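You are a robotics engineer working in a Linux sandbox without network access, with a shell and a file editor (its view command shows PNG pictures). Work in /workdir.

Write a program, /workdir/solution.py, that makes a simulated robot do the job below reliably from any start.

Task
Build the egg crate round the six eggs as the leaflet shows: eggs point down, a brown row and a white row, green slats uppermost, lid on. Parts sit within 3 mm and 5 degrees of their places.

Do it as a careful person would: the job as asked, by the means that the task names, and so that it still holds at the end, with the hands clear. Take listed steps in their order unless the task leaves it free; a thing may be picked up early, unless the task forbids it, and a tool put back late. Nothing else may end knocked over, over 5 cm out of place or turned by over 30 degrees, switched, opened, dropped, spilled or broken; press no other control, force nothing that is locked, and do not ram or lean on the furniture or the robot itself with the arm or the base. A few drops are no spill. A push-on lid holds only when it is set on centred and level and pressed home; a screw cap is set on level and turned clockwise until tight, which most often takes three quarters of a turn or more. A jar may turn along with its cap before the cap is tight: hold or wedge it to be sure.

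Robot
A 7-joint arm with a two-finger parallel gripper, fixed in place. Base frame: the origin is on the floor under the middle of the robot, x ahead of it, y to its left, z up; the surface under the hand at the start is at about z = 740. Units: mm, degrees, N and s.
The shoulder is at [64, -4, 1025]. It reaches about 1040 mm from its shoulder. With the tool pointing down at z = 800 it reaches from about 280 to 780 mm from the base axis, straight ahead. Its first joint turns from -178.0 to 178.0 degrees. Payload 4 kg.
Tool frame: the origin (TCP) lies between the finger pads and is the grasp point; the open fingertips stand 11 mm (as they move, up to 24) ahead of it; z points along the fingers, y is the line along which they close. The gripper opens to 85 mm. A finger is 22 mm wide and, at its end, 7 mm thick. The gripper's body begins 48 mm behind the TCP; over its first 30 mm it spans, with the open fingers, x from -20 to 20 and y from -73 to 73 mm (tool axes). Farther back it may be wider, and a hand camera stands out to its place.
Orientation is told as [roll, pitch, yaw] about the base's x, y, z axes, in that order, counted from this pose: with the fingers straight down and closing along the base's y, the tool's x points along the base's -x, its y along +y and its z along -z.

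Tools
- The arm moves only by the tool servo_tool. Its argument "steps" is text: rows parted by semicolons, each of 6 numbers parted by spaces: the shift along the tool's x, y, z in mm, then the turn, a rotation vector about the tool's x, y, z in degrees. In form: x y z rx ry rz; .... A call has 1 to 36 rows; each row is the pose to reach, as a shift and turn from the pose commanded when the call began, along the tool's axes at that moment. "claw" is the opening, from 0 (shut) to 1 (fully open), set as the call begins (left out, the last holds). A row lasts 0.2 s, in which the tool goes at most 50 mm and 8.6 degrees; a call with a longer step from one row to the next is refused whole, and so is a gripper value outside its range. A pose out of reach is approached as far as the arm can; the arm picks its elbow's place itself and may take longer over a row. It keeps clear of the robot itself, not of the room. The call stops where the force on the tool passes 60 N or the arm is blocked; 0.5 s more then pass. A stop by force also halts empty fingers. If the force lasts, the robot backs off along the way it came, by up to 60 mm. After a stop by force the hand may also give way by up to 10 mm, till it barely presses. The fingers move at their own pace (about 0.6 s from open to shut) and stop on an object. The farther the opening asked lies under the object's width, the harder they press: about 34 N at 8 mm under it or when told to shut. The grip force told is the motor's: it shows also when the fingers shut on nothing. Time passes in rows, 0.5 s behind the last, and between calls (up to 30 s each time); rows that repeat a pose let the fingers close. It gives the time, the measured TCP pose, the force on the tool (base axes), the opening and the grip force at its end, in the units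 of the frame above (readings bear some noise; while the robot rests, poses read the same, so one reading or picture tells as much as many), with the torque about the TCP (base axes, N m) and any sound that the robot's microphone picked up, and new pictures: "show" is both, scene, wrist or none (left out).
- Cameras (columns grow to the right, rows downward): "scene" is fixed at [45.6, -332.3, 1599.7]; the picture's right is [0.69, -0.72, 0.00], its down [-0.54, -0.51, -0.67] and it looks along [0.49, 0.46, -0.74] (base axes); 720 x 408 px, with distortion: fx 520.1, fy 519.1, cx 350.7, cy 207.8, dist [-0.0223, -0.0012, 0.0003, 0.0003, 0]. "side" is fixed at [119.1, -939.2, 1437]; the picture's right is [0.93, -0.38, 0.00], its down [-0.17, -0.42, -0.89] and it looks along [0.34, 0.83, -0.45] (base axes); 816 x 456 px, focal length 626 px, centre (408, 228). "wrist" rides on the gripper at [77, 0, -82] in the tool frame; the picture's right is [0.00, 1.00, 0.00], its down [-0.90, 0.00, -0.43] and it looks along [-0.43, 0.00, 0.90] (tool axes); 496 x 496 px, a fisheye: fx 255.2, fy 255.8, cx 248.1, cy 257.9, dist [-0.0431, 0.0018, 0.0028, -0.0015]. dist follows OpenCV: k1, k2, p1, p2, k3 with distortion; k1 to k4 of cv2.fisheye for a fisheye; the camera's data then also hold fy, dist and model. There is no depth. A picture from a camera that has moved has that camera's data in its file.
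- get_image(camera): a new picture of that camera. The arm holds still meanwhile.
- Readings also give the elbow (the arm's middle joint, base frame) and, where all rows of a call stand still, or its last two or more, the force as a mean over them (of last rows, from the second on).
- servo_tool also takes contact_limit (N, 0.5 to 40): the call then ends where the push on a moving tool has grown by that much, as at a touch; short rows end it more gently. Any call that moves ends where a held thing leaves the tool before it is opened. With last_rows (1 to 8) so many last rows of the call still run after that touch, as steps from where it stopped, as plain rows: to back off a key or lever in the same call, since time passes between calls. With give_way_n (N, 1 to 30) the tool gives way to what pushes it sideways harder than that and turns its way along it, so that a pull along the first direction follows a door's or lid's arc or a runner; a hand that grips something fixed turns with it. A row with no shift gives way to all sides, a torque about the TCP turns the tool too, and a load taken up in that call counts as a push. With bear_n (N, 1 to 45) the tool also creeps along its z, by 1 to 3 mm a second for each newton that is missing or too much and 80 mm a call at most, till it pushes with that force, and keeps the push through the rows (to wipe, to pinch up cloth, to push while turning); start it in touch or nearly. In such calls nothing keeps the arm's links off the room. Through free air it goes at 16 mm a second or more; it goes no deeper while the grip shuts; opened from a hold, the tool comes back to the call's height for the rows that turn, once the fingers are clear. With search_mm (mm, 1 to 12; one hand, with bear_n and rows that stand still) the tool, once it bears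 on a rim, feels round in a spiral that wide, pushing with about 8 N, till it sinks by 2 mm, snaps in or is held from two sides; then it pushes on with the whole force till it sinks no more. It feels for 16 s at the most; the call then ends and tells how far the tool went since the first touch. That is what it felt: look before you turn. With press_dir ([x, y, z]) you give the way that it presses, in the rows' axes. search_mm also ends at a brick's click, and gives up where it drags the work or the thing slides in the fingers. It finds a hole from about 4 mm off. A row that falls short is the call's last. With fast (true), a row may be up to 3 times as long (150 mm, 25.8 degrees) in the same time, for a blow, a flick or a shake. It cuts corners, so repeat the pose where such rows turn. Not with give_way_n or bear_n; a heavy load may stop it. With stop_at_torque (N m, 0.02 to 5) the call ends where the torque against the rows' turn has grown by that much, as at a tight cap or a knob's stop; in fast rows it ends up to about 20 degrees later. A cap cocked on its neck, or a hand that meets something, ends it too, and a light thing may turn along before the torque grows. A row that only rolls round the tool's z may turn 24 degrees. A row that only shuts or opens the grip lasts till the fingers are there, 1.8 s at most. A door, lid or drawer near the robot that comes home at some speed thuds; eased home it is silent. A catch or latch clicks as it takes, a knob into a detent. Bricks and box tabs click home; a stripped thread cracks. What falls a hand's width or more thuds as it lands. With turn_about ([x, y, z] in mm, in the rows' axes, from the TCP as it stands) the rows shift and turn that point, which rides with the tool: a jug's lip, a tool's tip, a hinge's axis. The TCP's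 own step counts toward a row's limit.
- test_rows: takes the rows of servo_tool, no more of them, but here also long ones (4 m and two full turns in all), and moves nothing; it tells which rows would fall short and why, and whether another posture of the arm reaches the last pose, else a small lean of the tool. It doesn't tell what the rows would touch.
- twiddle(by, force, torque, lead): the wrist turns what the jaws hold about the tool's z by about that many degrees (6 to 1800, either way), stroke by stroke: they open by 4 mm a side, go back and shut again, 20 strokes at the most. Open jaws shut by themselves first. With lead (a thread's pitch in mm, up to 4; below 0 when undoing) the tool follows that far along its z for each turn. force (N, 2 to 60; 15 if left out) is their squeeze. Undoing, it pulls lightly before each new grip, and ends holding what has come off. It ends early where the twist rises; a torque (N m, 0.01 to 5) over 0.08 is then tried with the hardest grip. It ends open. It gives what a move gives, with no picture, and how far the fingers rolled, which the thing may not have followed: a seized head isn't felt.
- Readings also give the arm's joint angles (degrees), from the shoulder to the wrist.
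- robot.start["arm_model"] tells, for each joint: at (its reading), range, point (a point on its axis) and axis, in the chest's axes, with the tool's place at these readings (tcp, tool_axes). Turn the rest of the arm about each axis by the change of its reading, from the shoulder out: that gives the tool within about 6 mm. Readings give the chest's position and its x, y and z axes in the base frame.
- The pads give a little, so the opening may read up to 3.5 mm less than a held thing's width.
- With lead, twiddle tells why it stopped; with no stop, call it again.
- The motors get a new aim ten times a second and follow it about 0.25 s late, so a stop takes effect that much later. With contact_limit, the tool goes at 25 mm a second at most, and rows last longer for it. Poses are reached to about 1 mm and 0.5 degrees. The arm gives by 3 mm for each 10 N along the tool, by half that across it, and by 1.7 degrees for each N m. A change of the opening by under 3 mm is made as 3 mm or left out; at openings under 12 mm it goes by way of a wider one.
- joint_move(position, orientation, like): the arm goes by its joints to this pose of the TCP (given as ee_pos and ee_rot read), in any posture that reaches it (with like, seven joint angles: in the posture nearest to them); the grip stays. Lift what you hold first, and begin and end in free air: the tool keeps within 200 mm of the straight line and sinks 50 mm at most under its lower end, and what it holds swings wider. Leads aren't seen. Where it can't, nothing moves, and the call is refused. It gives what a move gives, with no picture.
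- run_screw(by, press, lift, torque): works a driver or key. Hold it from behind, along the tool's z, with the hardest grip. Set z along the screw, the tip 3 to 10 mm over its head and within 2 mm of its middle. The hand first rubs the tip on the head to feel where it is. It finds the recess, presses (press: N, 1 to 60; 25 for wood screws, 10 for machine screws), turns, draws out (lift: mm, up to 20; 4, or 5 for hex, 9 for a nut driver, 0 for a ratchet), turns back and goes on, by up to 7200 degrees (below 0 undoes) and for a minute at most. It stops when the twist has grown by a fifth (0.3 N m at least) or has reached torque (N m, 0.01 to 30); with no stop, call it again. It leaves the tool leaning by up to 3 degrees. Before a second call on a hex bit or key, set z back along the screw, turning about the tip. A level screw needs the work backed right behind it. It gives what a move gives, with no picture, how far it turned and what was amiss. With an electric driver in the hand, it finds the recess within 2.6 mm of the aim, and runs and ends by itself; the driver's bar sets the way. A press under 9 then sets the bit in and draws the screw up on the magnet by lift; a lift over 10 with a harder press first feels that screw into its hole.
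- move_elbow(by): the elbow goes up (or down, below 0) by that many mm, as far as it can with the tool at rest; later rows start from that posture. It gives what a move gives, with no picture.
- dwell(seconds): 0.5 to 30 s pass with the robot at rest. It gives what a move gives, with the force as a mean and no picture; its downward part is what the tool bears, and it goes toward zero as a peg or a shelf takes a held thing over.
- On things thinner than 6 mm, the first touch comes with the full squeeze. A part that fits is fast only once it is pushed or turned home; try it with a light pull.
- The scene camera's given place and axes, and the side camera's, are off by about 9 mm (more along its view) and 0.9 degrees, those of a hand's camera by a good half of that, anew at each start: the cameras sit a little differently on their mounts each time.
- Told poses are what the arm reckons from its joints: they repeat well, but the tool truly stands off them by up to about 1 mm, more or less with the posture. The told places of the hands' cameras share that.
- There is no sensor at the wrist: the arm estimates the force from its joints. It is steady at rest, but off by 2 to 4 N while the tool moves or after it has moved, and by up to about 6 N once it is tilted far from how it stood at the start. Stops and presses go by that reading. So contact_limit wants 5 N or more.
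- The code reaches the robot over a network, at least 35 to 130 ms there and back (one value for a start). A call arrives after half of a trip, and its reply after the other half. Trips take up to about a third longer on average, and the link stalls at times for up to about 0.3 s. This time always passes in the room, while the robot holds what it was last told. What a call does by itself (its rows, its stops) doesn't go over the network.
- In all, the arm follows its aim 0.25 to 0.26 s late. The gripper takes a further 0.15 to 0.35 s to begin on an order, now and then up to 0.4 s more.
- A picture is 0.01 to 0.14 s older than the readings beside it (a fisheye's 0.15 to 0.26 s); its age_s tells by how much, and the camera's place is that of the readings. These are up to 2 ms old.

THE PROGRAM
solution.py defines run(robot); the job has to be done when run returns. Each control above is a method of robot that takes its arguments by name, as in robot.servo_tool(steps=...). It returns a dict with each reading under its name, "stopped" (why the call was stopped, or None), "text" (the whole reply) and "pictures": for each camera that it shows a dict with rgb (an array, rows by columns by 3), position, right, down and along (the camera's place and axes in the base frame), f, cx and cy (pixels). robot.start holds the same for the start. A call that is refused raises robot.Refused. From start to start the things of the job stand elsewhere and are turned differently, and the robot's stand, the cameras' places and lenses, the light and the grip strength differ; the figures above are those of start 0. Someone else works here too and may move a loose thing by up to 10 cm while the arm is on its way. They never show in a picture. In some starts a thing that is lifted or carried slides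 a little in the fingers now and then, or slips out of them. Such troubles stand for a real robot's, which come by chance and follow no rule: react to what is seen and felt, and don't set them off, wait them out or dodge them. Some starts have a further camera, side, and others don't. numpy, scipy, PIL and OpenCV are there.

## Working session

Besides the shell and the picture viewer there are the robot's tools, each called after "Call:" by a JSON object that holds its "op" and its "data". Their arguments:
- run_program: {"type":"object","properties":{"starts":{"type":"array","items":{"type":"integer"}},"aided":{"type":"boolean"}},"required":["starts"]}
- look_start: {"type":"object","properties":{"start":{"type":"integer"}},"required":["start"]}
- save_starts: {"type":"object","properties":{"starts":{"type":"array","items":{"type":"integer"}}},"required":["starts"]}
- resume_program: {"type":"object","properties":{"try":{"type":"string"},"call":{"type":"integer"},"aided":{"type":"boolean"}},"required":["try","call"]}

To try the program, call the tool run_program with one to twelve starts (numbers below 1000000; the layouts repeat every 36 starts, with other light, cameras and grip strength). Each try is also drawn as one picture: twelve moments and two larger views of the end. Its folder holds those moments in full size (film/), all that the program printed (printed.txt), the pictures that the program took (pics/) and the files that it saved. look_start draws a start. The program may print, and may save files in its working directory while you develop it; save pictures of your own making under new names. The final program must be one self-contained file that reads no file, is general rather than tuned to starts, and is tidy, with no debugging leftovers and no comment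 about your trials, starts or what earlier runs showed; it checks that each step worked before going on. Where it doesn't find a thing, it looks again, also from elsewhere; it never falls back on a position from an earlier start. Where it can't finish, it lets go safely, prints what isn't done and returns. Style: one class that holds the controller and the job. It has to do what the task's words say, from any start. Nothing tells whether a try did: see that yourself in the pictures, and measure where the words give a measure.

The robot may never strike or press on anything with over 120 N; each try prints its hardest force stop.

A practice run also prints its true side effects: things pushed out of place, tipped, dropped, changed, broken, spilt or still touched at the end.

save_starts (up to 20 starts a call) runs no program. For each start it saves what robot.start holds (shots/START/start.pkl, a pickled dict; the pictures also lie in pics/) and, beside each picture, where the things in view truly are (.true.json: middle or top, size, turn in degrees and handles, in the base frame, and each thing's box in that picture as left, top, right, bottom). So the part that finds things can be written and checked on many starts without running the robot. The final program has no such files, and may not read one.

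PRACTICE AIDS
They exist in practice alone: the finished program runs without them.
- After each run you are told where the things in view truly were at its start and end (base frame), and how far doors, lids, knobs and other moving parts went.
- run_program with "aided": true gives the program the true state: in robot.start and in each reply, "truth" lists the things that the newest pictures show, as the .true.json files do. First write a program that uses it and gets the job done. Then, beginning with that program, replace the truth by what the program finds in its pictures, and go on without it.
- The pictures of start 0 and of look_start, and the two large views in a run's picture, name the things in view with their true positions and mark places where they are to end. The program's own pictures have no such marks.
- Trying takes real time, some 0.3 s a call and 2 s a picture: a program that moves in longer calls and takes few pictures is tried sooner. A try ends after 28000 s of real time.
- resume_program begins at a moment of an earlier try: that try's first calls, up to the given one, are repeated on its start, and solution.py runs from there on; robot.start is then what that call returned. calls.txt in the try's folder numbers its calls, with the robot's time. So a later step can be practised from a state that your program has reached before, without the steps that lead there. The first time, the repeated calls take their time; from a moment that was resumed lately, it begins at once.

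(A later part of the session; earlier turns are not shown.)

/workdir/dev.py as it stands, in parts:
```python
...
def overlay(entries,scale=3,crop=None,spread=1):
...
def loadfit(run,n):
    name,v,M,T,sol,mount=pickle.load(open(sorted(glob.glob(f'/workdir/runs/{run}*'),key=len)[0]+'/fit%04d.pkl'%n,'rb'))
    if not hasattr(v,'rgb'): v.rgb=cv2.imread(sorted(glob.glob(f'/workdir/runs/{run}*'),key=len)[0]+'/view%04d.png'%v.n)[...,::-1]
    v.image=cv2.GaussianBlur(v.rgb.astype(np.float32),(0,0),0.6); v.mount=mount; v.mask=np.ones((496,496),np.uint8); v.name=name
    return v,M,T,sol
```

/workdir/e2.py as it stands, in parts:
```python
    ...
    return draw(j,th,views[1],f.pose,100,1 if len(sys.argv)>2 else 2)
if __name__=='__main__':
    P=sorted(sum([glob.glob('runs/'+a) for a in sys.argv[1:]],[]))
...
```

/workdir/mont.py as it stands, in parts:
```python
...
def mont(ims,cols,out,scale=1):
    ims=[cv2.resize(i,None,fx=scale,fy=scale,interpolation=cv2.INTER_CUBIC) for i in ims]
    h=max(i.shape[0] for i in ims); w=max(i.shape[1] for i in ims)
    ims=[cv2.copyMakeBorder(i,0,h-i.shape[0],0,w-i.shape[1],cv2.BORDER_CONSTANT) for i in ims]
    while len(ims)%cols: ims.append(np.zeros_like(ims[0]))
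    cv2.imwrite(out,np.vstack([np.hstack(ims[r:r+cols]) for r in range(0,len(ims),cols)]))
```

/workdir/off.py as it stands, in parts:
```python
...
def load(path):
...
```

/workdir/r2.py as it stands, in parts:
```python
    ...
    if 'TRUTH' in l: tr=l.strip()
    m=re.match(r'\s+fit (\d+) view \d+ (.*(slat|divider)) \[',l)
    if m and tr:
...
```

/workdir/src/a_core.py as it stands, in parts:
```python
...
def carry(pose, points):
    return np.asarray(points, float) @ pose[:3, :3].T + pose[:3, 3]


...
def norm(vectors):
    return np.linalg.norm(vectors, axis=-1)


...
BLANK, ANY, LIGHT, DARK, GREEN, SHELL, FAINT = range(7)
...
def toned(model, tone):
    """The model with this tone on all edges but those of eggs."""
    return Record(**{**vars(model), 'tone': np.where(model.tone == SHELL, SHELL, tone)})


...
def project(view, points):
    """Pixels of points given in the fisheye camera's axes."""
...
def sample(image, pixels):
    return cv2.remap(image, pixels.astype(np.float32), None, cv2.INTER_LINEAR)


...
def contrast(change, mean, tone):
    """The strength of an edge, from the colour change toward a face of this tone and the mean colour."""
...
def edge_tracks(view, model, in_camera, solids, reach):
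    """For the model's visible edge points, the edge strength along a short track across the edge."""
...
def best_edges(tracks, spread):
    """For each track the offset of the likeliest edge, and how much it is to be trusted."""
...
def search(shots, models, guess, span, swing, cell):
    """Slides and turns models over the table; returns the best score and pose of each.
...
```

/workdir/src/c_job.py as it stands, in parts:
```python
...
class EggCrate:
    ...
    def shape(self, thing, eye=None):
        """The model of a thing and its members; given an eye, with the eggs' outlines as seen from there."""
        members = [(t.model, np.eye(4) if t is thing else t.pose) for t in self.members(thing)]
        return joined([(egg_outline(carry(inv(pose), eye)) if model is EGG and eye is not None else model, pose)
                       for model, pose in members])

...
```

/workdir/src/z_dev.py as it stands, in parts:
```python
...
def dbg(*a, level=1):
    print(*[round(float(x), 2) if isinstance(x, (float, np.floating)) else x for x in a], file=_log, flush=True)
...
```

```bash
cd /workdir; for s in 72 83; do f=runs/028_start$s/dbg.txt; n=$(grep -n "===== short green" $f | tail -1 | cut -d: -f1); echo "## $s"; tail -n +$n $f | grep -E "TRUTH|^down|fit .* (frame|short green)|after short slat.* 8[12]" | cut -c1-120 | head -48; done
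```

```text
## 72
  fit 250 view 141 short green slat [ 0.23  0.04  0.    0.    0.   -0.15] share 0.98/130
  TRUTH short slat off [-0.09  0.08  0.44] tilt 0 w 5.9 t 925.8
  fit 251 view 142 short green slat [-0.22  0.44  0.    0.01  0.   -0.04] share 0.80/86
  TRUTH short slat off [ 1.01 -0.6  -0.36] tilt 0 w 5.9 t 931.5
  fit 252 view 143 frame [ 0.04 -0.45 -0.3   0.01 -0.02 -0.54] share 0.72/232
  fit 253 view 143 short green slat [-0.04 -0.    0.   -0.    0.    0.  ] share 0.76/86
  TRUTH short slat off [ 0.69 -0.64 -0.44] tilt 0 w 5.9 t 932.8
  fit 254 view 144 frame [ 0.02  0.45  0.03  0.01 -0.01  0.23] share 0.75/240
  fit 255 view 144 short green slat [-0.29  0.    0.01  0.    0.01 -0.  ] share 0.80/88
down [-0.9   0.35 15.22 -0.08 -0.08 -0.06] [1.6, -0.8, 0.6]
down [ 0.55 -0.04 12.48  0.01  0.42  0.11] [-0.1, 0.7, 1.6]
down [-0.55 -0.17 12.14  0.11  0.12  0.29] [-0.2, 1.0, -0.8]
   after short slat [651.0, 153.0, 818.0] -179.0 18
  fit 256 view 145 frame [-0.48 -0.19  0.01  0.    0.01 -0.26] share 0.72/366
  fit 258 view 147 short green slat [ 0.    0.27 -0.   -0.02 -0.   -0.28] share 0.89/147
  TRUTH short slat off [ 1.53 -0.5  -0.35] tilt 0 w 5.9 t 1023.7
  fit 259 view 148 short green slat [ 0.    0.41 -0.02 -0.01 -0.   -0.11] share 0.81/85
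  TRUTH short slat off [ 2.62 -0.07 -0.83] tilt 0 w 5.9 t 1030.4
  fit 260 view 149 frame [-0.08 -0.01 -0.09  0.01  0.01  0.12] share 0.69/249
  fit 261 view 149 short green slat [-0.1   0.01 -0.    0.    0.   -0.  ] share 0.81/85
  TRUTH short slat off [ 3.33  0.02 -1.13] tilt 0 w 5.9 t 1031.6
  fit 262 view 150 frame [-0.19  0.11 -0.03  0.    0.    0.03] share 0.67/242
  fit 263 view 150 short green slat [ 0.02  0.   -0.   -0.   -0.    0.  ] share 0.81/85
down [-1.01  0.33 15.56  0.08 -0.3  -0.16] [0.4, 0.3, -0.6]
down [ 0.24  0.02 12.74 -0.01  0.4   0.06] [-1.3, 0.4, 0.8]
down [-0.34 -0.21 12.41  0.08  0.2   0.04] [0.1, 0.0, 0.1]
   after short slat [650.0, 154.0, 818.0] -179.0 18
  fit 264 view 151 frame [-0.32 -0.33  0.2   0.    0.01 -0.34] share 0.76/382
  fit 266 view 153 short green slat [-0.01  0.08 -0.   -0.01  0.   -0.07] share 0.88/147
  TRUTH short slat off [ 4.04 -0.47 -0.55] tilt 0 w 5.9 t 1118.1
  fit 267 view 154 short green slat [ 0.    0.38 -0.02 -0.02 -0.   -0.09] share 0.74/85
  TRUTH short slat off [ 4.97 -0.43 -0.63] tilt 0 w 5.9 t 1124.8
  fit 268 view 155 frame [-0.09 -0.4  -0.11  0.02  0.    0.07] share 0.68/226
  fit 269 view 155 short green slat [-0.02  0.02 -0.01  0.   -0.   -0.  ] share 0.80/85
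  TRUTH short slat off [ 4.88 -0.56 -0.42] tilt 0 w 5.9 t 1126.0
  fit 270 view 156 frame [ 0.13 -0.06  0.13  0.    0.01 -0.  ] share 0.74/244
  fit 271 view 156 short green slat [ 0.01  0.01 -0.    0.   -0.   -0.  ] share 0.81/85
down [-1.12 -0.02 12.02  0.08  0.49  0.03] [-0.9, -2.1, 1.3]
down [ 0.19 -0.17 12.13 -0.02 -0.31 -0.14] [-0.3, -1.6, 2.4]
down [ 0.67  0.21 11.95 -0.02 -0.11 -0.04] [-0.6, -0.8, 2.4]
   after short slat [647.0, 154.0, 818.0] -179.0 17
  fit 272 view 157 frame [-0.56 -2.06 -0.01 -0.01  0.   -0.85] share 0.78/356
  fit 274 view 159 short green slat [ 0.   -0.04 -0.   -0.   -0.   -0.4 ] share 0.88/147
  TRUTH short slat off [ 5.79 -0.58 -0.25] tilt 1 w 5.9 t 1212.7
  fit 275 view 160 short green slat [ 0.    0.39 -0.02 -0.01 -0.   -0.11] share 0.72/86
  TRUTH short slat off [ 6.78 -0.88 -0.93] tilt 0 w 5.9 t 1219.6
  fit 276 view 161 frame [ 0.23 -0.06 -0.03  0.01  0.    0.12] share 0.77/249
  fit 277 view 161 short green slat [ 0.    0.01  0.    0.   -0.   -0.  ] share 0.72/86
## 83
  fit 287 view 162 short green slat [-0.    0.04  0.   -0.   -0.    0.06] share 0.88/130
  TRUTH short slat off [-3.35 -1.05 -0.34] tilt 0 w 5.9 t 1070.0
  fit 288 view 163 short green slat [ 0.    0.03 -0.01 -0.02 -0.   -0.09] share 0.73/74
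  TRUTH short slat off [-4.14  1.95  0.09] tilt 0 w 5.9 t 1076.1
  fit 289 view 164 frame [ 0.16  0.15  0.32 -0.01  0.    0.04] share 0.59/248
  fit 290 view 164 short green slat [ 0.    0.01  0.    0.   -0.   -0.  ] share 0.85/74
  TRUTH short slat off [-3.55  1.56  0.19] tilt 0 w 5.9 t 1077.3
  fit 291 view 165 frame [ 0.3   0.16  0.34 -0.01  0.    0.03] share 0.58/248
  fit 292 view 165 short green slat [ 0.  0.  0.  0.  0. -0.] share 0.91/74
down [ 0.15 -0.35 11.34 -0.12  0.1   0.03] [-1.8, 0.2, 3.3]
down [ 0.58  0.42 11.13 -0.02 -0.   -0.1 ] [-0.5, 0.8, 1.2]
down [-0.48  0.3  11.24 -0.02  0.1  -0.1 ] [-1.1, 0.5, 1.2]
   after short slat [539.0, 163.0, 818.0] 168.0 17
  fit 293 view 166 frame [-1.37  1.34  0.   -0.    0.01  0.35] share 0.59/294
  fit 296 view 168 short green slat [-0.   -1.2  -0.   -0.01  0.    0.2 ] share 0.85/144
  TRUTH short slat off [-2.75 -0.52 -0.82] tilt 0 w 5.9 t 1162.9
  fit 297 view 169 short green slat [ 0.   -0.08 -0.   -0.05 -0.    0.02] share 0.63/74
  TRUTH short slat off [-4.28  1.8   0.09] tilt 0 w 5.9 t 1170.1
  fit 298 view 170 frame [ 1.26 -0.43  0.22 -0.    0.    0.04] share 0.56/224
  fit 299 view 170 short green slat [-0.01  0.   -0.    0.   -0.   -0.  ] share 0.81/74
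  TRUTH short slat off [-3.71  1.49  0.8 ] tilt 0 w 5.9 t 1171.3
  fit 300 view 171 frame [-0.01  0.1   0.17  0.    0.    0.07] share 0.55/245
  fit 301 view 171 frame [-0.01  0.1   0.16  0.    0.    0.07] share 0.56/246
  fit 302 view 171 short green slat [ 0.    0.01 -0.01  0.   -0.   -0.  ] share 0.77/74
down [ 0.31 -0.49 11.24 -0.25  0.19 -0.08] [-1.5, 0.2, 2.1]
down [-0.22  0.05 11.02  0.14 -0.01 -0.19] [-2.8, 1.9, 2.3]
down [ 0.79 -0.26 10.89 -0.34 -0.31  0.34] [0.1, -1.1, 1.3]
   after short slat [541.0, 162.0, 818.0] 168.0 17
  fit 303 view 172 frame [-0.91  1.65 -0.14 -0.01  0.01  0.37] share 0.59/311
  fit 306 view 174 short green slat [ 0.    0.56 -0.    0.   -0.    0.02] share 0.92/136
  TRUTH short slat off [-2.89 -0.69 -0.12] tilt 0 w 5.9 t 1258.3
  fit 307 view 175 short green slat [ 0.07  0.14 -0.01 -0.04 -0.    0.05] share 0.86/74
  TRUTH short slat off [-3.78  1.56  0.7 ] tilt 1 w 5.9 t 1265.6
  fit 308 view 176 frame [ 0.34 -0.46 -0.17 -0.   -0.    0.14] share 0.54/226
  fit 309 view 176 frame [ 0.33 -0.47 -0.17 -0.   -0.    0.13] share 0.55/226
  fit 310 view 176 short green slat [-0.01  0.01 -0.    0.   -0.   -0.  ] share 0.81/75
  TRUTH short slat off [-3.41  2.24 -0.2 ] tilt 0 w 5.9 t 1267.3
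  fit 311 view 177 frame [ 0.02 -0.03  0.11  0.01  0.01  0.03] share 0.64/247
  fit 312 view 177 short green slat [ 0.    0.    0.01  0.    0.   -0.  ] share 0.89/75
down [ 0.15 -0.32 24.19 -0.14  0.3  -0.31] [2.8, 1.4, 0.9]
down [ 0.67  0.82 11.14  0.06 -0.2   0.13] [-1.4, 2.6, 3.6]
down [-0.25  0.47 10.84  0.25 -0.2   0.08] [-1.4, -4.0, 2.5]
   after short slat [543.0, 163.0, 818.0] 169.0 17
  fit 313 view 178 frame [-1.03  1.64 -0.02 -0.    0.01  0.07] share 0.63/296
  fit 316 view 180 short green slat [-0.01  0.58 -0.   -0.   -0.    0.22] share 0.91/92
  TRUTH short slat off [-1.47 -1.   -0.82] tilt 0 w 5.9 t 1354.1
  fit 317 view 181 short green slat [-0.09  0.23 -0.02 -0.05 -0.01  0.02] share 0.80/85
  TRUTH short slat off [-2.78  1.17  0.38] tilt 1 w 5.9 t 1361.4
```

```bash
cd /workdir; cat ov.py | head -30; python3 ov.py runs/028_start83 287 288 292 296 2>&1 | tail -3
```

```text
import sys
from dev import *
# ov.py run scale cols n[,n..] ...
run,scale,cols=sys.argv[1],float(sys.argv[2]),int(sys.argv[3])
mont([overlay([loadfit(run,int(n)) for n in a.rstrip('f').split(',')],scale,(0,0,496,420) if a.endswith('f') else None) for a in sys.argv[4:]],cols,'v/m.png')
    name,v,M,T,sol,mount=pickle.load(open(sorted(glob.glob(f'/workdir/runs/{run}*'),key=len)[0]+'/fit%04d.pkl'%n,'rb'))
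                                          ~~~~~~~~~~~~~~~~~~~~~~~~~~~~~~~~~~~~~~~~~~~~~~~~~~^^^
IndexError: list index out of range
```

```bash
cd /workdir; cat dev.py | head -40; python3 ov.py 028_start83 2 2 287f 288f 291,292f 296f 2>&1 | tail -3
```

```text
import os; os.environ['OMP_NUM_THREADS']='1'
import pickle,json,glob,time
exec(open('/workdir/src/a_core.py').read()); exec(open('/workdir/src/b_models.py').read())
from mont import mont
np.set_printoptions(suppress=True,linewidth=170,precision=2)
DOWN=np.diag([-1.,1,-1,1])
def tool_of(pos,rpy):
    T=np.eye(4); T[:3,:3]=Rotation.from_euler('xyz',rpy,degrees=True).as_matrix(); T=T@DOWN; T[:3,3]=pos; return T
def mkview(pic,l=None):
    told=np.eye(4); A=np.array([pic['right'],pic['down'],pic['along']],float).T; u,_,v=np.linalg.svd(A); told[:3,:3]=u@v; told[:3,3]=pic['position']
    v=Record(image=cv2.GaussianBlur(pic['rgb'].astype(np.float32),(0,0),0.6),rgb=pic['rgb'],told=told,dist=np.array(pic['dist']),focal=np.array([pic['f'],pic['fy']]),centre=np.array([pic['cx'],pic['cy']]))
    if l: v.tool=tool_of(l['ee_pos'],l['ee_rot']); v.opening=l['grip']
    return v
def loadlog(p): return [mkview(l['pic'],l) for l in pickle.load(open(p+'/log.pkl','rb'))]
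def truth(i):
    th={}
    for f in glob.glob(f'/workdir/shots/{i}/pics/*.true.json'):
        for t in json.load(open(f))['things']: th[(t['name'],tuple(t['centre']))]=t
    return list(th.values())
def overlay(entries,scale=3,crop=None,spread=1):
    view=entries[0][0]
    im=cv2.resize(np.ascontiguousarray(view.rgb[...,::-1]),None,fx=scale,fy=scale,interpolation=cv2.INTER_CUBIC)
    allp=[]
    for e in entries:
        t=edge_tracks(*e,reach=3)
        if not len(t.index): continue
        o,w=best_edges(t,spread); allp.append(t.pixels)
        for p,oo,ww in zip(t.pixels,o,w):
            c=(0,255,0) if ww>0.5 and abs(oo)<0.8 else (255,128,0) if ww>0.5 else (0,0,255)
            cv2.circle(im,tuple(np.rint(((p+0.5)*scale-0.5)*16).astype(int)),20,c,-1,cv2.LINE_AA,4)
    if crop is None and allp:
        p=np.concatenate(allp); lo=np.maximum(p.min(0)-12,0); hi=p.max(0)+12; crop=(lo[0],lo[1],hi[0],hi[1])
    if crop is None: return im
    x0,y0,x1,y1=(int(c*scale) for c in crop)
    return im[y0:y1,x0:x1]
from collections import defaultdict
def groups(P,M,reach=5,spread=2,minn=12):
    G=defaultdict(list)
    for v,T,sol in P:
        t=edge_tracks(v,M,T,sol,reach); o,w=best_edges(t,spread)
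```

View /workdir/v/m.png

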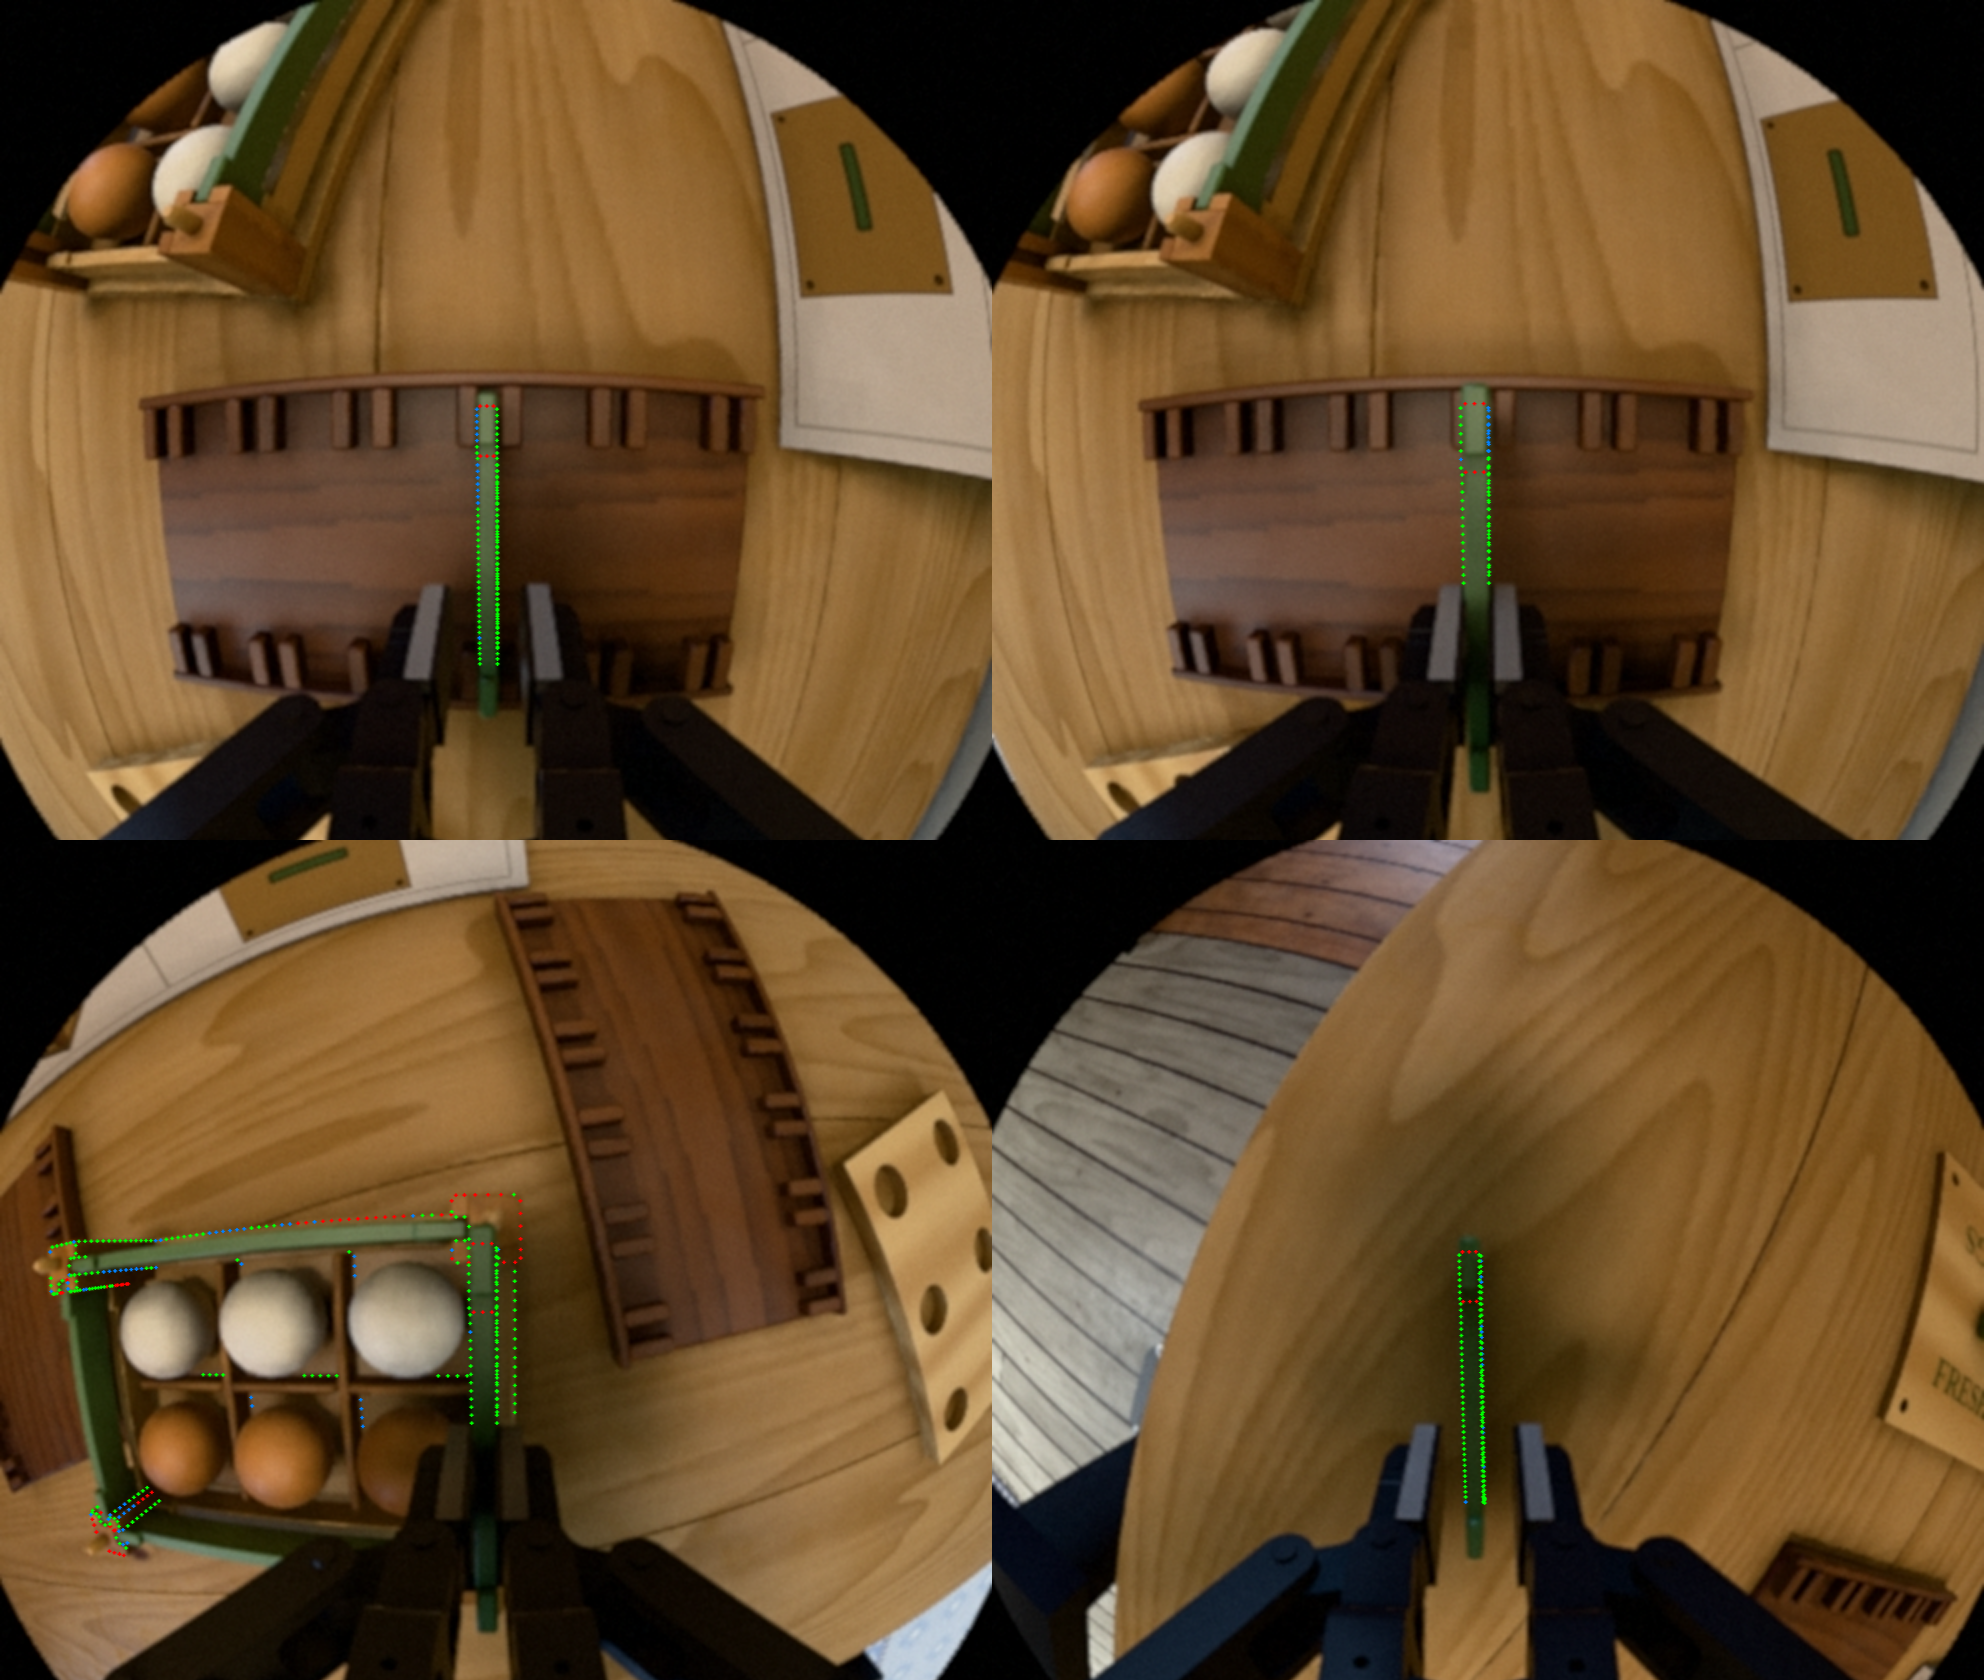

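```bash
cd /workdir; for s in 75 79 83; do grep -B5 -A4 "TROUBLE.*in the fingers" runs/028_start$s/dbg.txt | grep -v "^move" | cut -c1-130; done
```

```text
  fit 52 view 33 cross divider [ 0.   -0.47 -0.   -0.06 -0.   -0.03] share 0.60/126
  TRUTH cross divider off [-0.04  0.65 -0.  ] tilt 0 w 4.0 t 229.9
  fit 53 view 34 frame [-0.39  0.13  0.21  0.04 -0.02 -0.01] share 0.85/730
  fit 54 view 34 cross divider [ 0.02 -0.   -0.   -0.   -0.   -0.  ] share 0.18/126
TROUBLE cross divider it does not sit in the fingers as it should 229.9 [616.8, 234.4, 880.2]
   after long divider [655.0, 249.0, 760.0] -115.0 0
   after cross divider [667.0, 274.0, 760.0] 155.0 0
   after cross divider [642.0, 222.0, 854.0] 155.0 0
  fit 48 view 27 cross divider [-0.   -0.16 -0.   -0.01 -0.    0.03] share 0.39/68
  TRUTH cross divider off [ 0.72  0.63 -0.5 ] tilt 0 w 4.1 t 166.9
  fit 49 view 28 frame [-0.15 -0.06  0.21  0.03  0.01  0.01] share 0.80/759
  fit 50 view 28 cross divider [ 0.  0. -0.  0. -0. -0.] share 0.17/77
TROUBLE cross divider it does not sit in the fingers as it should 166.9 [617.9, 218.6, 878.1]
   after long divider [651.0, 241.0, 760.0] -101.0 0
   after cross divider [656.0, 269.0, 760.0] 169.0 0
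   after cross divider [645.0, 213.0, 853.0] 169.0 0
  fit 220 view 122 long plain slat [ 0.42  0.69 -0.01  0.08 -0.01 -0.16] share 0.66/126
  TRUTH long slat off [ 1.09 -1.27 -1.26] tilt 0 w 5.9 t 730.1
  fit 221 view 123 frame [-0.29 -0.28  0.11  0.01  0.01 -0.13] share 0.67/250
  fit 222 view 123 long plain slat [ 0.06  0.   -0.   -0.   -0.    0.  ] share 0.18/126
TROUBLE long plain slat it does not sit in the fingers as it should 730.1 [494.7, 255.7, 878.2]
   after long slat [612.0, 233.0, 773.0] -102.0 0
   after short slat [540.0, 45.0, 763.0] -90.0 0
   after long slat [495.0, 260.0, 854.0] -102.0 0
   after short slat [584.0, 45.0, 763.0] -90.0 0
--
  fit 244 view 137 short plain slat [ 0.46  0.29  0.01  0.02  0.   -0.07] share 0.75/85
  TRUTH short slat off [ 0.29  1.49 -0.7 ] tilt 1 w 5.9 t 859.3
  fit 245 view 138 frame [-0.35  0.06 -0.02  0.   -0.    0.04] share 0.58/287
  fit 246 view 138 short plain slat [ 0.07 -0.    0.   -0.   -0.    0.  ] share 0.20/85
TROUBLE short plain slat it does not sit in the fingers as it should 859.3 [528.8, 165.0, 878.1]
   after long slat [612.0, 234.0, 773.0] -103.0 0
   after short slat [573.0, 333.0, 773.0] 167.0 0
   after long slat [496.0, 261.0, 773.0] -103.0 0
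   after short slat [534.0, 162.0, 854.0] 167.0 1
```

```bash
cd /workdir; cat > e14.py <<'E'
import sys
from dev import *
ims=[]
for a in sys.argv[2:]:
    r,n=a.split(':'); e=loadfit(r if '_' in r else '028_start'+r,int(n)); v=e[0]
    box=(208,120,288,330)
    raw=cv2.resize(np.ascontiguousarray(v.rgb[box[1]:box[3],box[0]:box[2],::-1]),None,fx=2,fy=2,interpolation=cv2.INTER_CUBIC)
    im=np.hstack([raw,overlay([e],2,box)]); cv2.putText(im,a,(2,14),0,0.5,(255,255,255),1); ims.append(im)
mont(ims,int(sys.argv[1]),'v/m.png')
E
python3 e14.py 6 75:52 75:54 79:48 79:50 83:220 83:222 83:244 83:246 72:250 72:251 72:255 72:263
```

```text
(no output)
```

View /workdir/v/m.png

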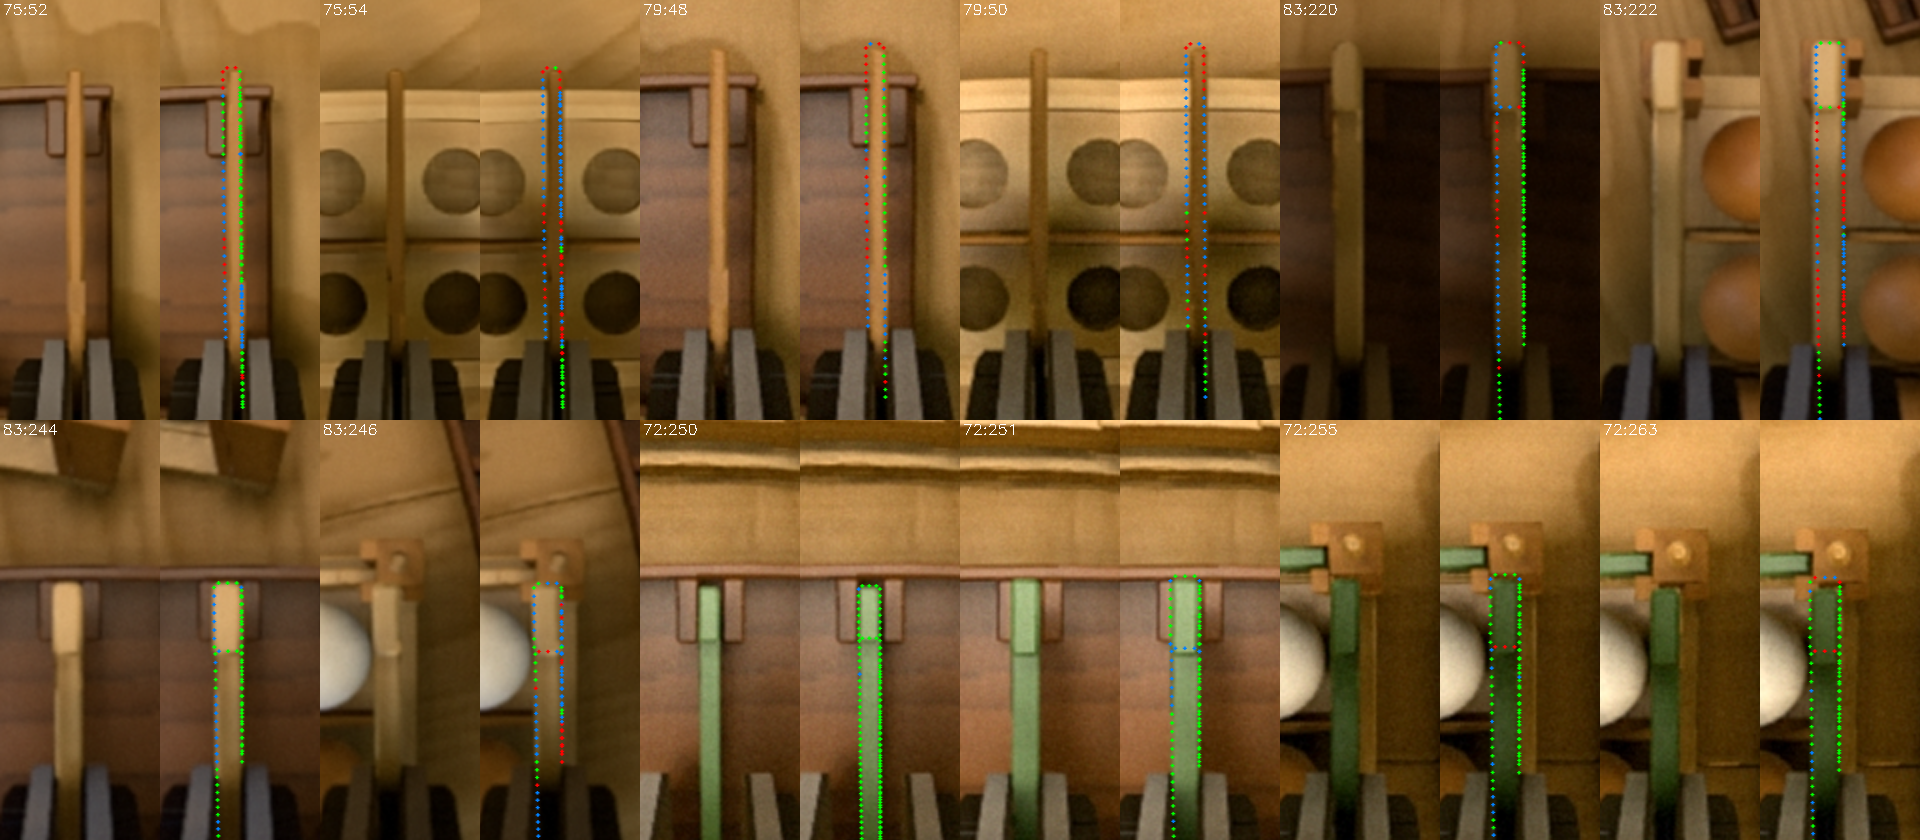

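```bash
cd /workdir; sed -n 40,70p dev.py; cat > e15.py <<'E'
from dev import *
import re
R=defaultdict(list)
for d in sorted(glob.glob('runs/028_start*')):
    L=open(d+'/dbg.txt').read().split('\n')
    for i,l in enumerate(L):
        m=re.match(r'  fit (\d+) view \d+ (.*(divider|slat)) \[',l)
        if not m: continue
        kind='hand' if 'TRUTH' in L[i-1] else 'sight' if 'TRUTH' in L[i-2] else 'left' if L[i+1].startswith('LEFT') else 'pre'
        try: e=loadfit(d[5:],int(m[1]))
        except Exception: continue
        v,M,T,sol=e
        t=edge_tracks(v,toned(M,FAINT),T,sol,4); o,w=best_edges(t,2)
        out=M.out[t.index]; top=M.top[t.index]
        P=carry(T,t.points); sc=norm(project(v,carry(T,t.points+0.1*out))-t.pixels)*10
        s=[]
        for sg in (1,-1):
            k=top&(out[:,1]*sg>0.9)&(w>0.8)&(t.points[:,2]>20)
            s.append(np.median(o[k]/sc[k]) if k.sum()>8 else np.nan)
        R[m[2].replace('long ','').replace('short ','').replace('cross ',''),kind].append(sum(s))
for k in sorted(R):
    a=np.array(R[k]); a=a[~np.isnan(a)]; print(k,len(a),np.percentile(a,[10,50,90]))
E
python3 e15.py
```

```text
        t=edge_tracks(v,M,T,sol,reach); o,w=best_edges(t,spread)
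        for k,i in enumerate(t.index):
            if w[k]<0.7: continue
            p=M.points[i]; a=int(np.abs(M.tangent[i]).argmax())
            key=('ring',) if np.abs(M.out[i]).max()<0.9999 else ('xyz'[a],)+tuple(float(round(abs(p[j]),1)) for j in range(3) if j!=a)
            J=[((project(v,carry(T,p+0.1*e))-t.pixels[k])@t.across[k])/0.1 for e in (M.out[i],M.up[i])]
            G[key].append((J[0],J[1],o[k]))
    for key in sorted(G,key=str):
        A=np.array(G[key]); w=np.ones(len(A))
        if len(A)<minn: continue
        for _ in range(8):
            x=np.linalg.solve((A[:,:2].T*w)@A[:,:2]+np.eye(2)*.1,(A[:,:2].T*w)@A[:,2]); r=A[:,2]-A[:,:2]@x; w=1/(1+(r/.5)**2)**2
        print('  ',key,len(A),'out %.2f up %.2f'%tuple(x),'mad %.2f'%np.median(abs(r)))
def loadfit(run,n):
    name,v,M,T,sol,mount=pickle.load(open(sorted(glob.glob(f'/workdir/runs/{run}*'),key=len)[0]+'/fit%04d.pkl'%n,'rb'))
    if not hasattr(v,'rgb'): v.rgb=cv2.imread(sorted(glob.glob(f'/workdir/runs/{run}*'),key=len)[0]+'/view%04d.png'%v.n)[...,::-1]
    v.image=cv2.GaussianBlur(v.rgb.astype(np.float32),(0,0),0.6); v.mount=mount; v.mask=np.ones((496,496),np.uint8); v.name=name
    return v,M,T,sol
('divider', 'hand') 39 [-0.32 -0.16  0.32]
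('divider', 'left') 28 [-0.18 -0.06  0.06]
('divider', 'pre') 1231 [-0.51 -0.39 -0.34]
('divider', 'sight') 66 [-0.51 -0.08  0.2 ]
('green slat', 'hand') 52 [-0.38 -0.06  0.5 ]
('green slat', 'left') 35 [0.01 0.25 0.39]
('green slat', 'pre') 346 [-0.38 -0.03 -0.03]
('green slat', 'sight') 102 [-0.07  0.12  0.36]
('plain slat', 'hand') 38 [-0.47 -0.19  0.04]
('plain slat', 'left') 36 [-0.29 -0.08  0.11]
('plain slat', 'pre') 38 [-0.62 -0.4  -0.1 ]
('plain slat', 'sight') 72 [-0.43 -0.1   0.37]
```

```bash
cd /workdir; cat > e16.py <<'E'
from dev import *
import re
def groups3(pat):
  for d in sorted(glob.glob(pat)):
    L=open(d+'/dbg.txt').read().split('\n'); cur=None
    for i,l in enumerate(L):
        if l.startswith('gripped'):
            if cur and cur['fits']: yield cur
            cur=dict(run=d[5:],fits=[],truth=[],name=l[8:].rsplit(' ',1)[0],res='') if re.search('slat|divider',l) else None
        if cur is None: continue
        m=re.match(r'  fit (\d+) view \d+ (.*(divider|slat)) \[',l)
        if m and ('TRUTH' in L[i-1] or 'TRUTH' in L[i-2]): cur['fits'].append(int(m[1])); cur['name']=m[2]
        m=re.search(r'TRUTH .* off \[\s*(\S+)',l)
        if m: cur['truth'].append(float(m[1]))
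        if l.startswith(('TROUBLE','LEFT')) and not cur['res']: cur['res']=l[:7]
    if cur and cur['fits']: yield cur
if __name__=='__main__':
  rows=[]
  for g in groups3('runs/028_start*'):
    if '82' in g['run'] or len(g['fits'])<3: continue
    E=[loadfit(g['run'],n) for n in g['fits'][:3]]
    v,M,T,_=E[0]; half=M.high[:,0].max(); top=M.high[:,2].max()
    s=np.arange(-10,26,0.25); t=np.arange(-6,6.1,0.5)
    P=np.stack(np.meshgrid(-half+s,t,[top],indexing='ij'),-1)[:,:,0]
    im=np.hstack([sample(e[0].image,project(v,carry(T,P))) for e in E])[...,::-1].astype(np.uint8).copy()
    im[40,::4]=(255,0,0)
    im=np.vstack([np.zeros((10,im.shape[1],3),np.uint8),im]); cv2.putText(im,'%s:%d %s'%(g['run'][-2:],g['fits'][0],g['res'][:1]),(0,8),0,0.33,(255,255,255),1)
    rows.append(np.pad(im,((0,2),(0,4),(0,0))))
  print(len(rows)); mont(rows,22,'v/m.png')
E
python3 e16.py
```

```text
113
```

View /workdir/v/m.png

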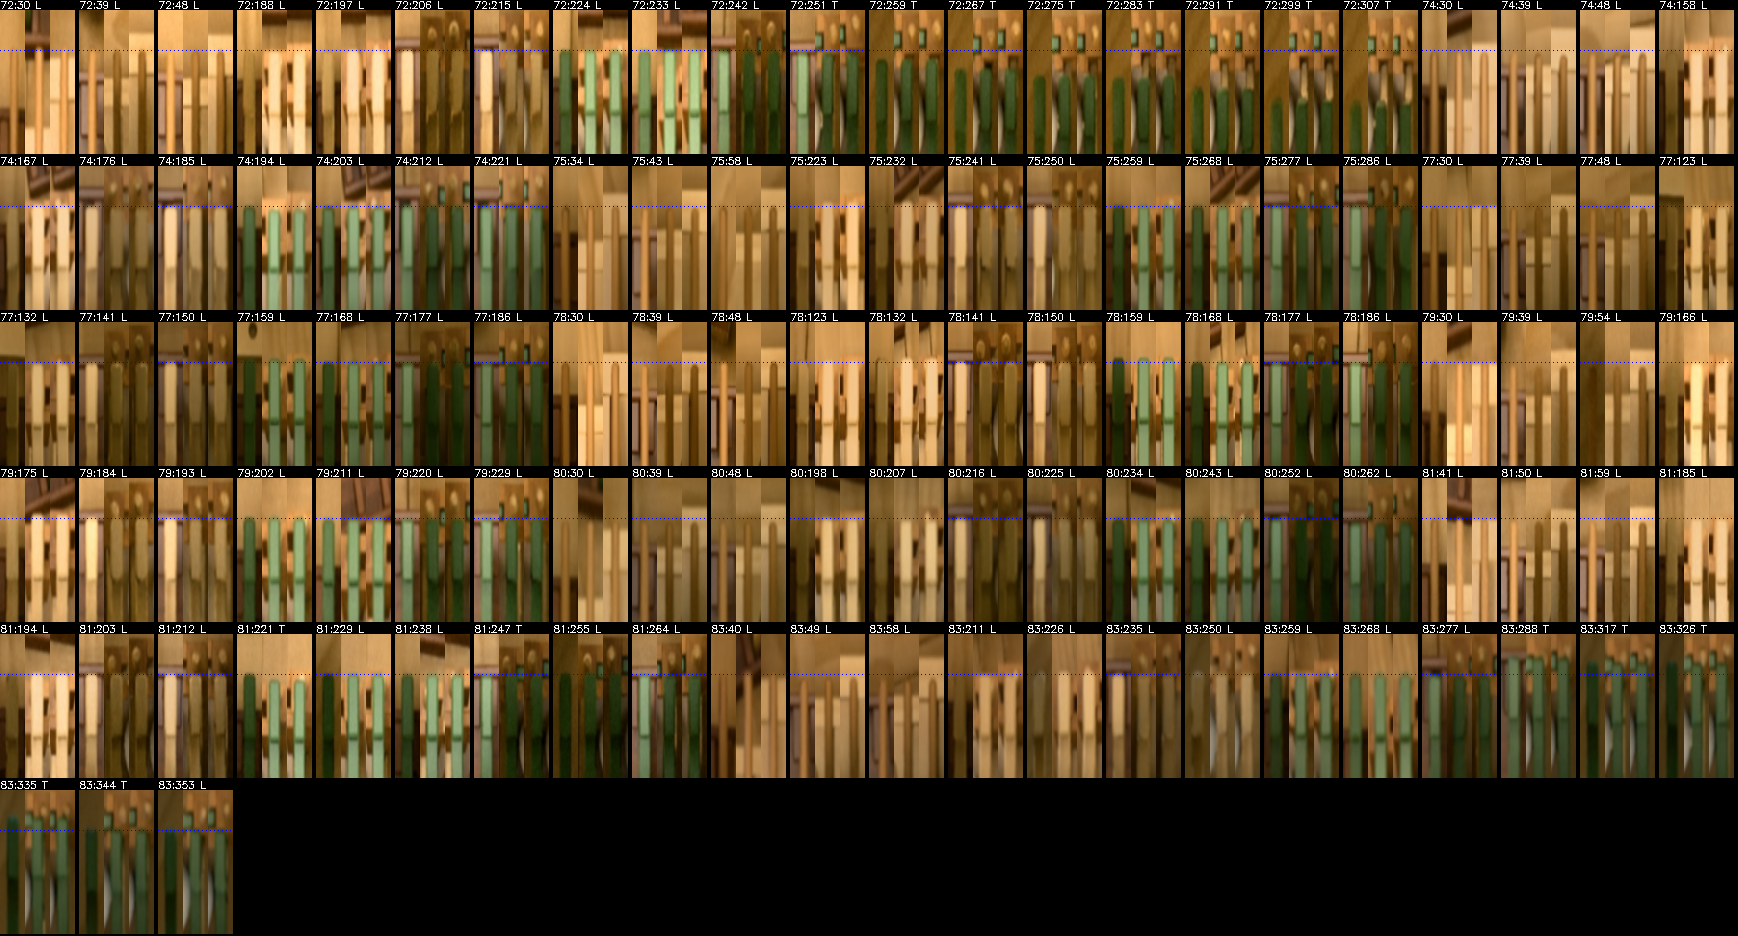

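```bash
cd /workdir; cat > e17.py <<'E'
from e16 import *
from scipy.ndimage import uniform_filter1d
def end_marks(view,T,M,offs):
    half,top,w=M.high[:,0].max(),M.high[:,2].max(),M.high[:,1].max()
    def colour(along,across):
        P=np.stack(np.broadcast_arrays((offs-half)[:,None]+along,across,top),-1)
        return sample(view.image,project(view,carry(T,P)))
    def edge(a,b): return np.tanh(contrast(a-b,(a+b)/2,FAINT)/0.25).mean(1)
    mid=np.linspace(-w+1,w-1,5); run=np.linspace(1,4,7)
    def cross(at): return edge(colour(at+0.6,mid),colour(at-0.6,mid))
    def flank(at): return (edge(colour(at+0.6,[w+1.5,w+2.5]),colour(at-0.6,[w+1.5,w+2.5]))+edge(colour(at+0.6,[-w-1.5,-w-2.5]),colour(at-0.6,[-w-1.5,-w-2.5])))/2
    def sides(al): return sum(edge(colour(al,s*(w-0.8)),colour(al,s*(w+0.8))) for s in (1,-1))/2
    return np.array([cross(0),flank(0),cross(15)*(w>2.5),sides(run),sides(-run)])
offs=np.arange(-14,14.01,0.1)
out=[]
for g in groups3('runs/028_start*'):
    if '82' in g['run'] or len(g['fits'])<3: continue
    E=[loadfit(g['run'],n) for n in g['fits'][:3]]; v,M,T,_=E[0]
    out.append((g,np.array([end_marks(e[0],T,M,offs) for e in E])))
pickle.dump((offs,out),open('v/ends.pkl','wb'))
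E
python3 e17.py; cat > e18.py <<'E'
import pickle,numpy as np
offs,out=pickle.load(open('v/ends.pkl','rb'))
for W in ([1,0,0,0,0],[1,0,.7,0,0],[1,-.5,.7,0,0],[1,0,.7,.5,-.5],[1,-.5,.7,.7,-.7]):
    print(W); bad=[];D={}; marg=[]
    for g,A in out:
        S=np.einsum('vko,k->vo',A,W); tot=S.mean(0)-0.004*abs(offs)
        e=offs[tot.argmax()]; far=abs(offs-e)>1.5; m=tot.max()-tot[far].max(); marg.append(m)
        each=[offs[~far][s[~far].argmax()] for s in S]
        D.setdefault(g['name'].replace('long ','').replace('short ',''),[]).append((e,np.std(each)))
        if abs(e)>1.5 or m<0.1: bad.append('%s:%d%s %.1f/%.1f(%.2f)'%(g['run'][-2:],g['fits'][0],g['name'].split()[-2][0],e,g['truth'][0],m))
    print('  ',' '.join(bad)); print('   margin',np.percentile(marg,[0,5,20,50]).round(2),{k:np.median(v,0).round(2).tolist() for k,v in D.items()})
E
python3 e18.py
```

```text
[1, 0, 0, 0, 0]
   72:188p 0.2/0.2(0.09) 72:197p 0.3/0.3(0.05) 72:259g 2.4/1.5(0.32) 72:267g 4.6/4.0(0.34) 72:275g 6.5/5.8(0.34) 72:283g 6.8/6.1(0.32) 72:291g 9.8/9.3(0.32) 72:299g 13.2/12.9(0.12) 72:307g 14.0/13.6(0.09) 74:167p -4.4/-0.4(0.02) 79:175p -0.6/0.2(0.06) 80:198p -13.5/-0.7(0.01) 80:207p 0.5/-0.2(0.07) 83:288g -4.2/-3.4(0.26) 83:317g -2.6/-1.5(0.19) 83:326g -2.7/-1.6(0.27) 83:335g -3.0/-2.0(0.22)
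   margin [0.01 0.09 0.24 0.32] {'divider': [-0.1, 0.22], 'cross divider': [0.6, 0.22], 'plain slat': [-0.0, 0.19], 'green slat': [0.05, 0.17]}
[1, 0, 0.7, 0, 0]
   72:259g 2.5/1.5(0.68) 72:267g 4.5/4.0(0.44) 72:275g 6.2/5.8(0.22) 72:283g 7.1/6.1(0.50) 72:291g 10.6/9.3(0.16) 72:299g 13.4/12.9(0.22) 72:307g 14.0/13.6(0.27) 83:288g -4.4/-3.4(0.43) 83:317g -3.0/-1.5(0.52) 83:326g -3.0/-1.6(0.53) 83:335g -2.7/-2.0(0.20)
   margin [0.13 0.19 0.3  0.51] {'divider': [-0.1, 0.22], 'cross divider': [0.6, 0.22], 'plain slat': [0.1, 0.15], 'green slat': [0.15, 0.17]}
[1, -0.5, 0.7, 0, 0]
   72:259g 2.6/1.5(0.67) 72:267g 4.4/4.0(0.34) 72:275g 6.5/5.8(0.29) 72:283g 7.0/6.1(0.36) 72:291g 9.4/9.3(0.21) 72:299g 13.4/12.9(0.21) 72:307g 14.0/13.6(0.21) 75:286g 1.1/-0.2(0.07) 80:262g 0.8/0.1(0.10) 83:58c 1.7/2.4(0.24) 83:288g -4.4/-3.4(0.31) 83:317g -3.0/-1.5(0.54) 83:326g -3.0/-1.6(0.56) 83:335g -2.5/-2.0(0.18)
   margin [0.07 0.21 0.31 0.5 ] {'divider': [-0.2, 0.22], 'cross divider': [0.6, 0.21], 'plain slat': [0.1, 0.19], 'green slat': [0.1, 0.31]}
[1, 0, 0.7, 0.5, -0.5]
   72:259g 2.5/1.5(0.70) 72:267g 4.5/4.0(0.57) 72:275g 6.2/5.8(0.37) 72:283g 7.1/6.1(0.49) 72:291g 10.2/9.3(0.41) 72:299g 13.3/12.9(0.20) 72:307g 14.0/13.6(0.22) 83:288g -4.4/-3.4(0.55) 83:317g -3.1/-1.5(0.52) 83:326g -3.1/-1.6(0.54) 83:335g -3.7/-2.0(0.28)
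   margin [0.2  0.33 0.46 0.63] {'divider': [-0.1, 0.22], 'cross divider': [0.6, 0.21], 'plain slat': [0.1, 0.14], 'green slat': [0.1, 0.17]}
[1, -0.5, 0.7, 0.7, -0.7]
   72:259g 2.2/1.5(0.71) 72:267g 4.4/4.0(0.44) 72:275g 6.5/5.8(0.49) 72:283g 7.0/6.1(0.48) 72:291g 9.4/9.3(0.31) 72:299g 13.2/12.9(0.24) 72:307g 13.1/13.6(0.41) 83:58c 1.7/2.4(0.30) 83:288g -4.7/-3.4(0.22) 83:317g -3.1/-1.5(0.59) 83:326g -3.3/-1.6(0.38) 83:335g -2.7/-2.0(0.15)
   margin [0.15 0.31 0.44 0.65] {'divider': [-0.2, 0.24], 'cross divider': [0.65, 0.19], 'plain slat': [0.1, 0.2], 'green slat': [-0.0, 0.22]}
```

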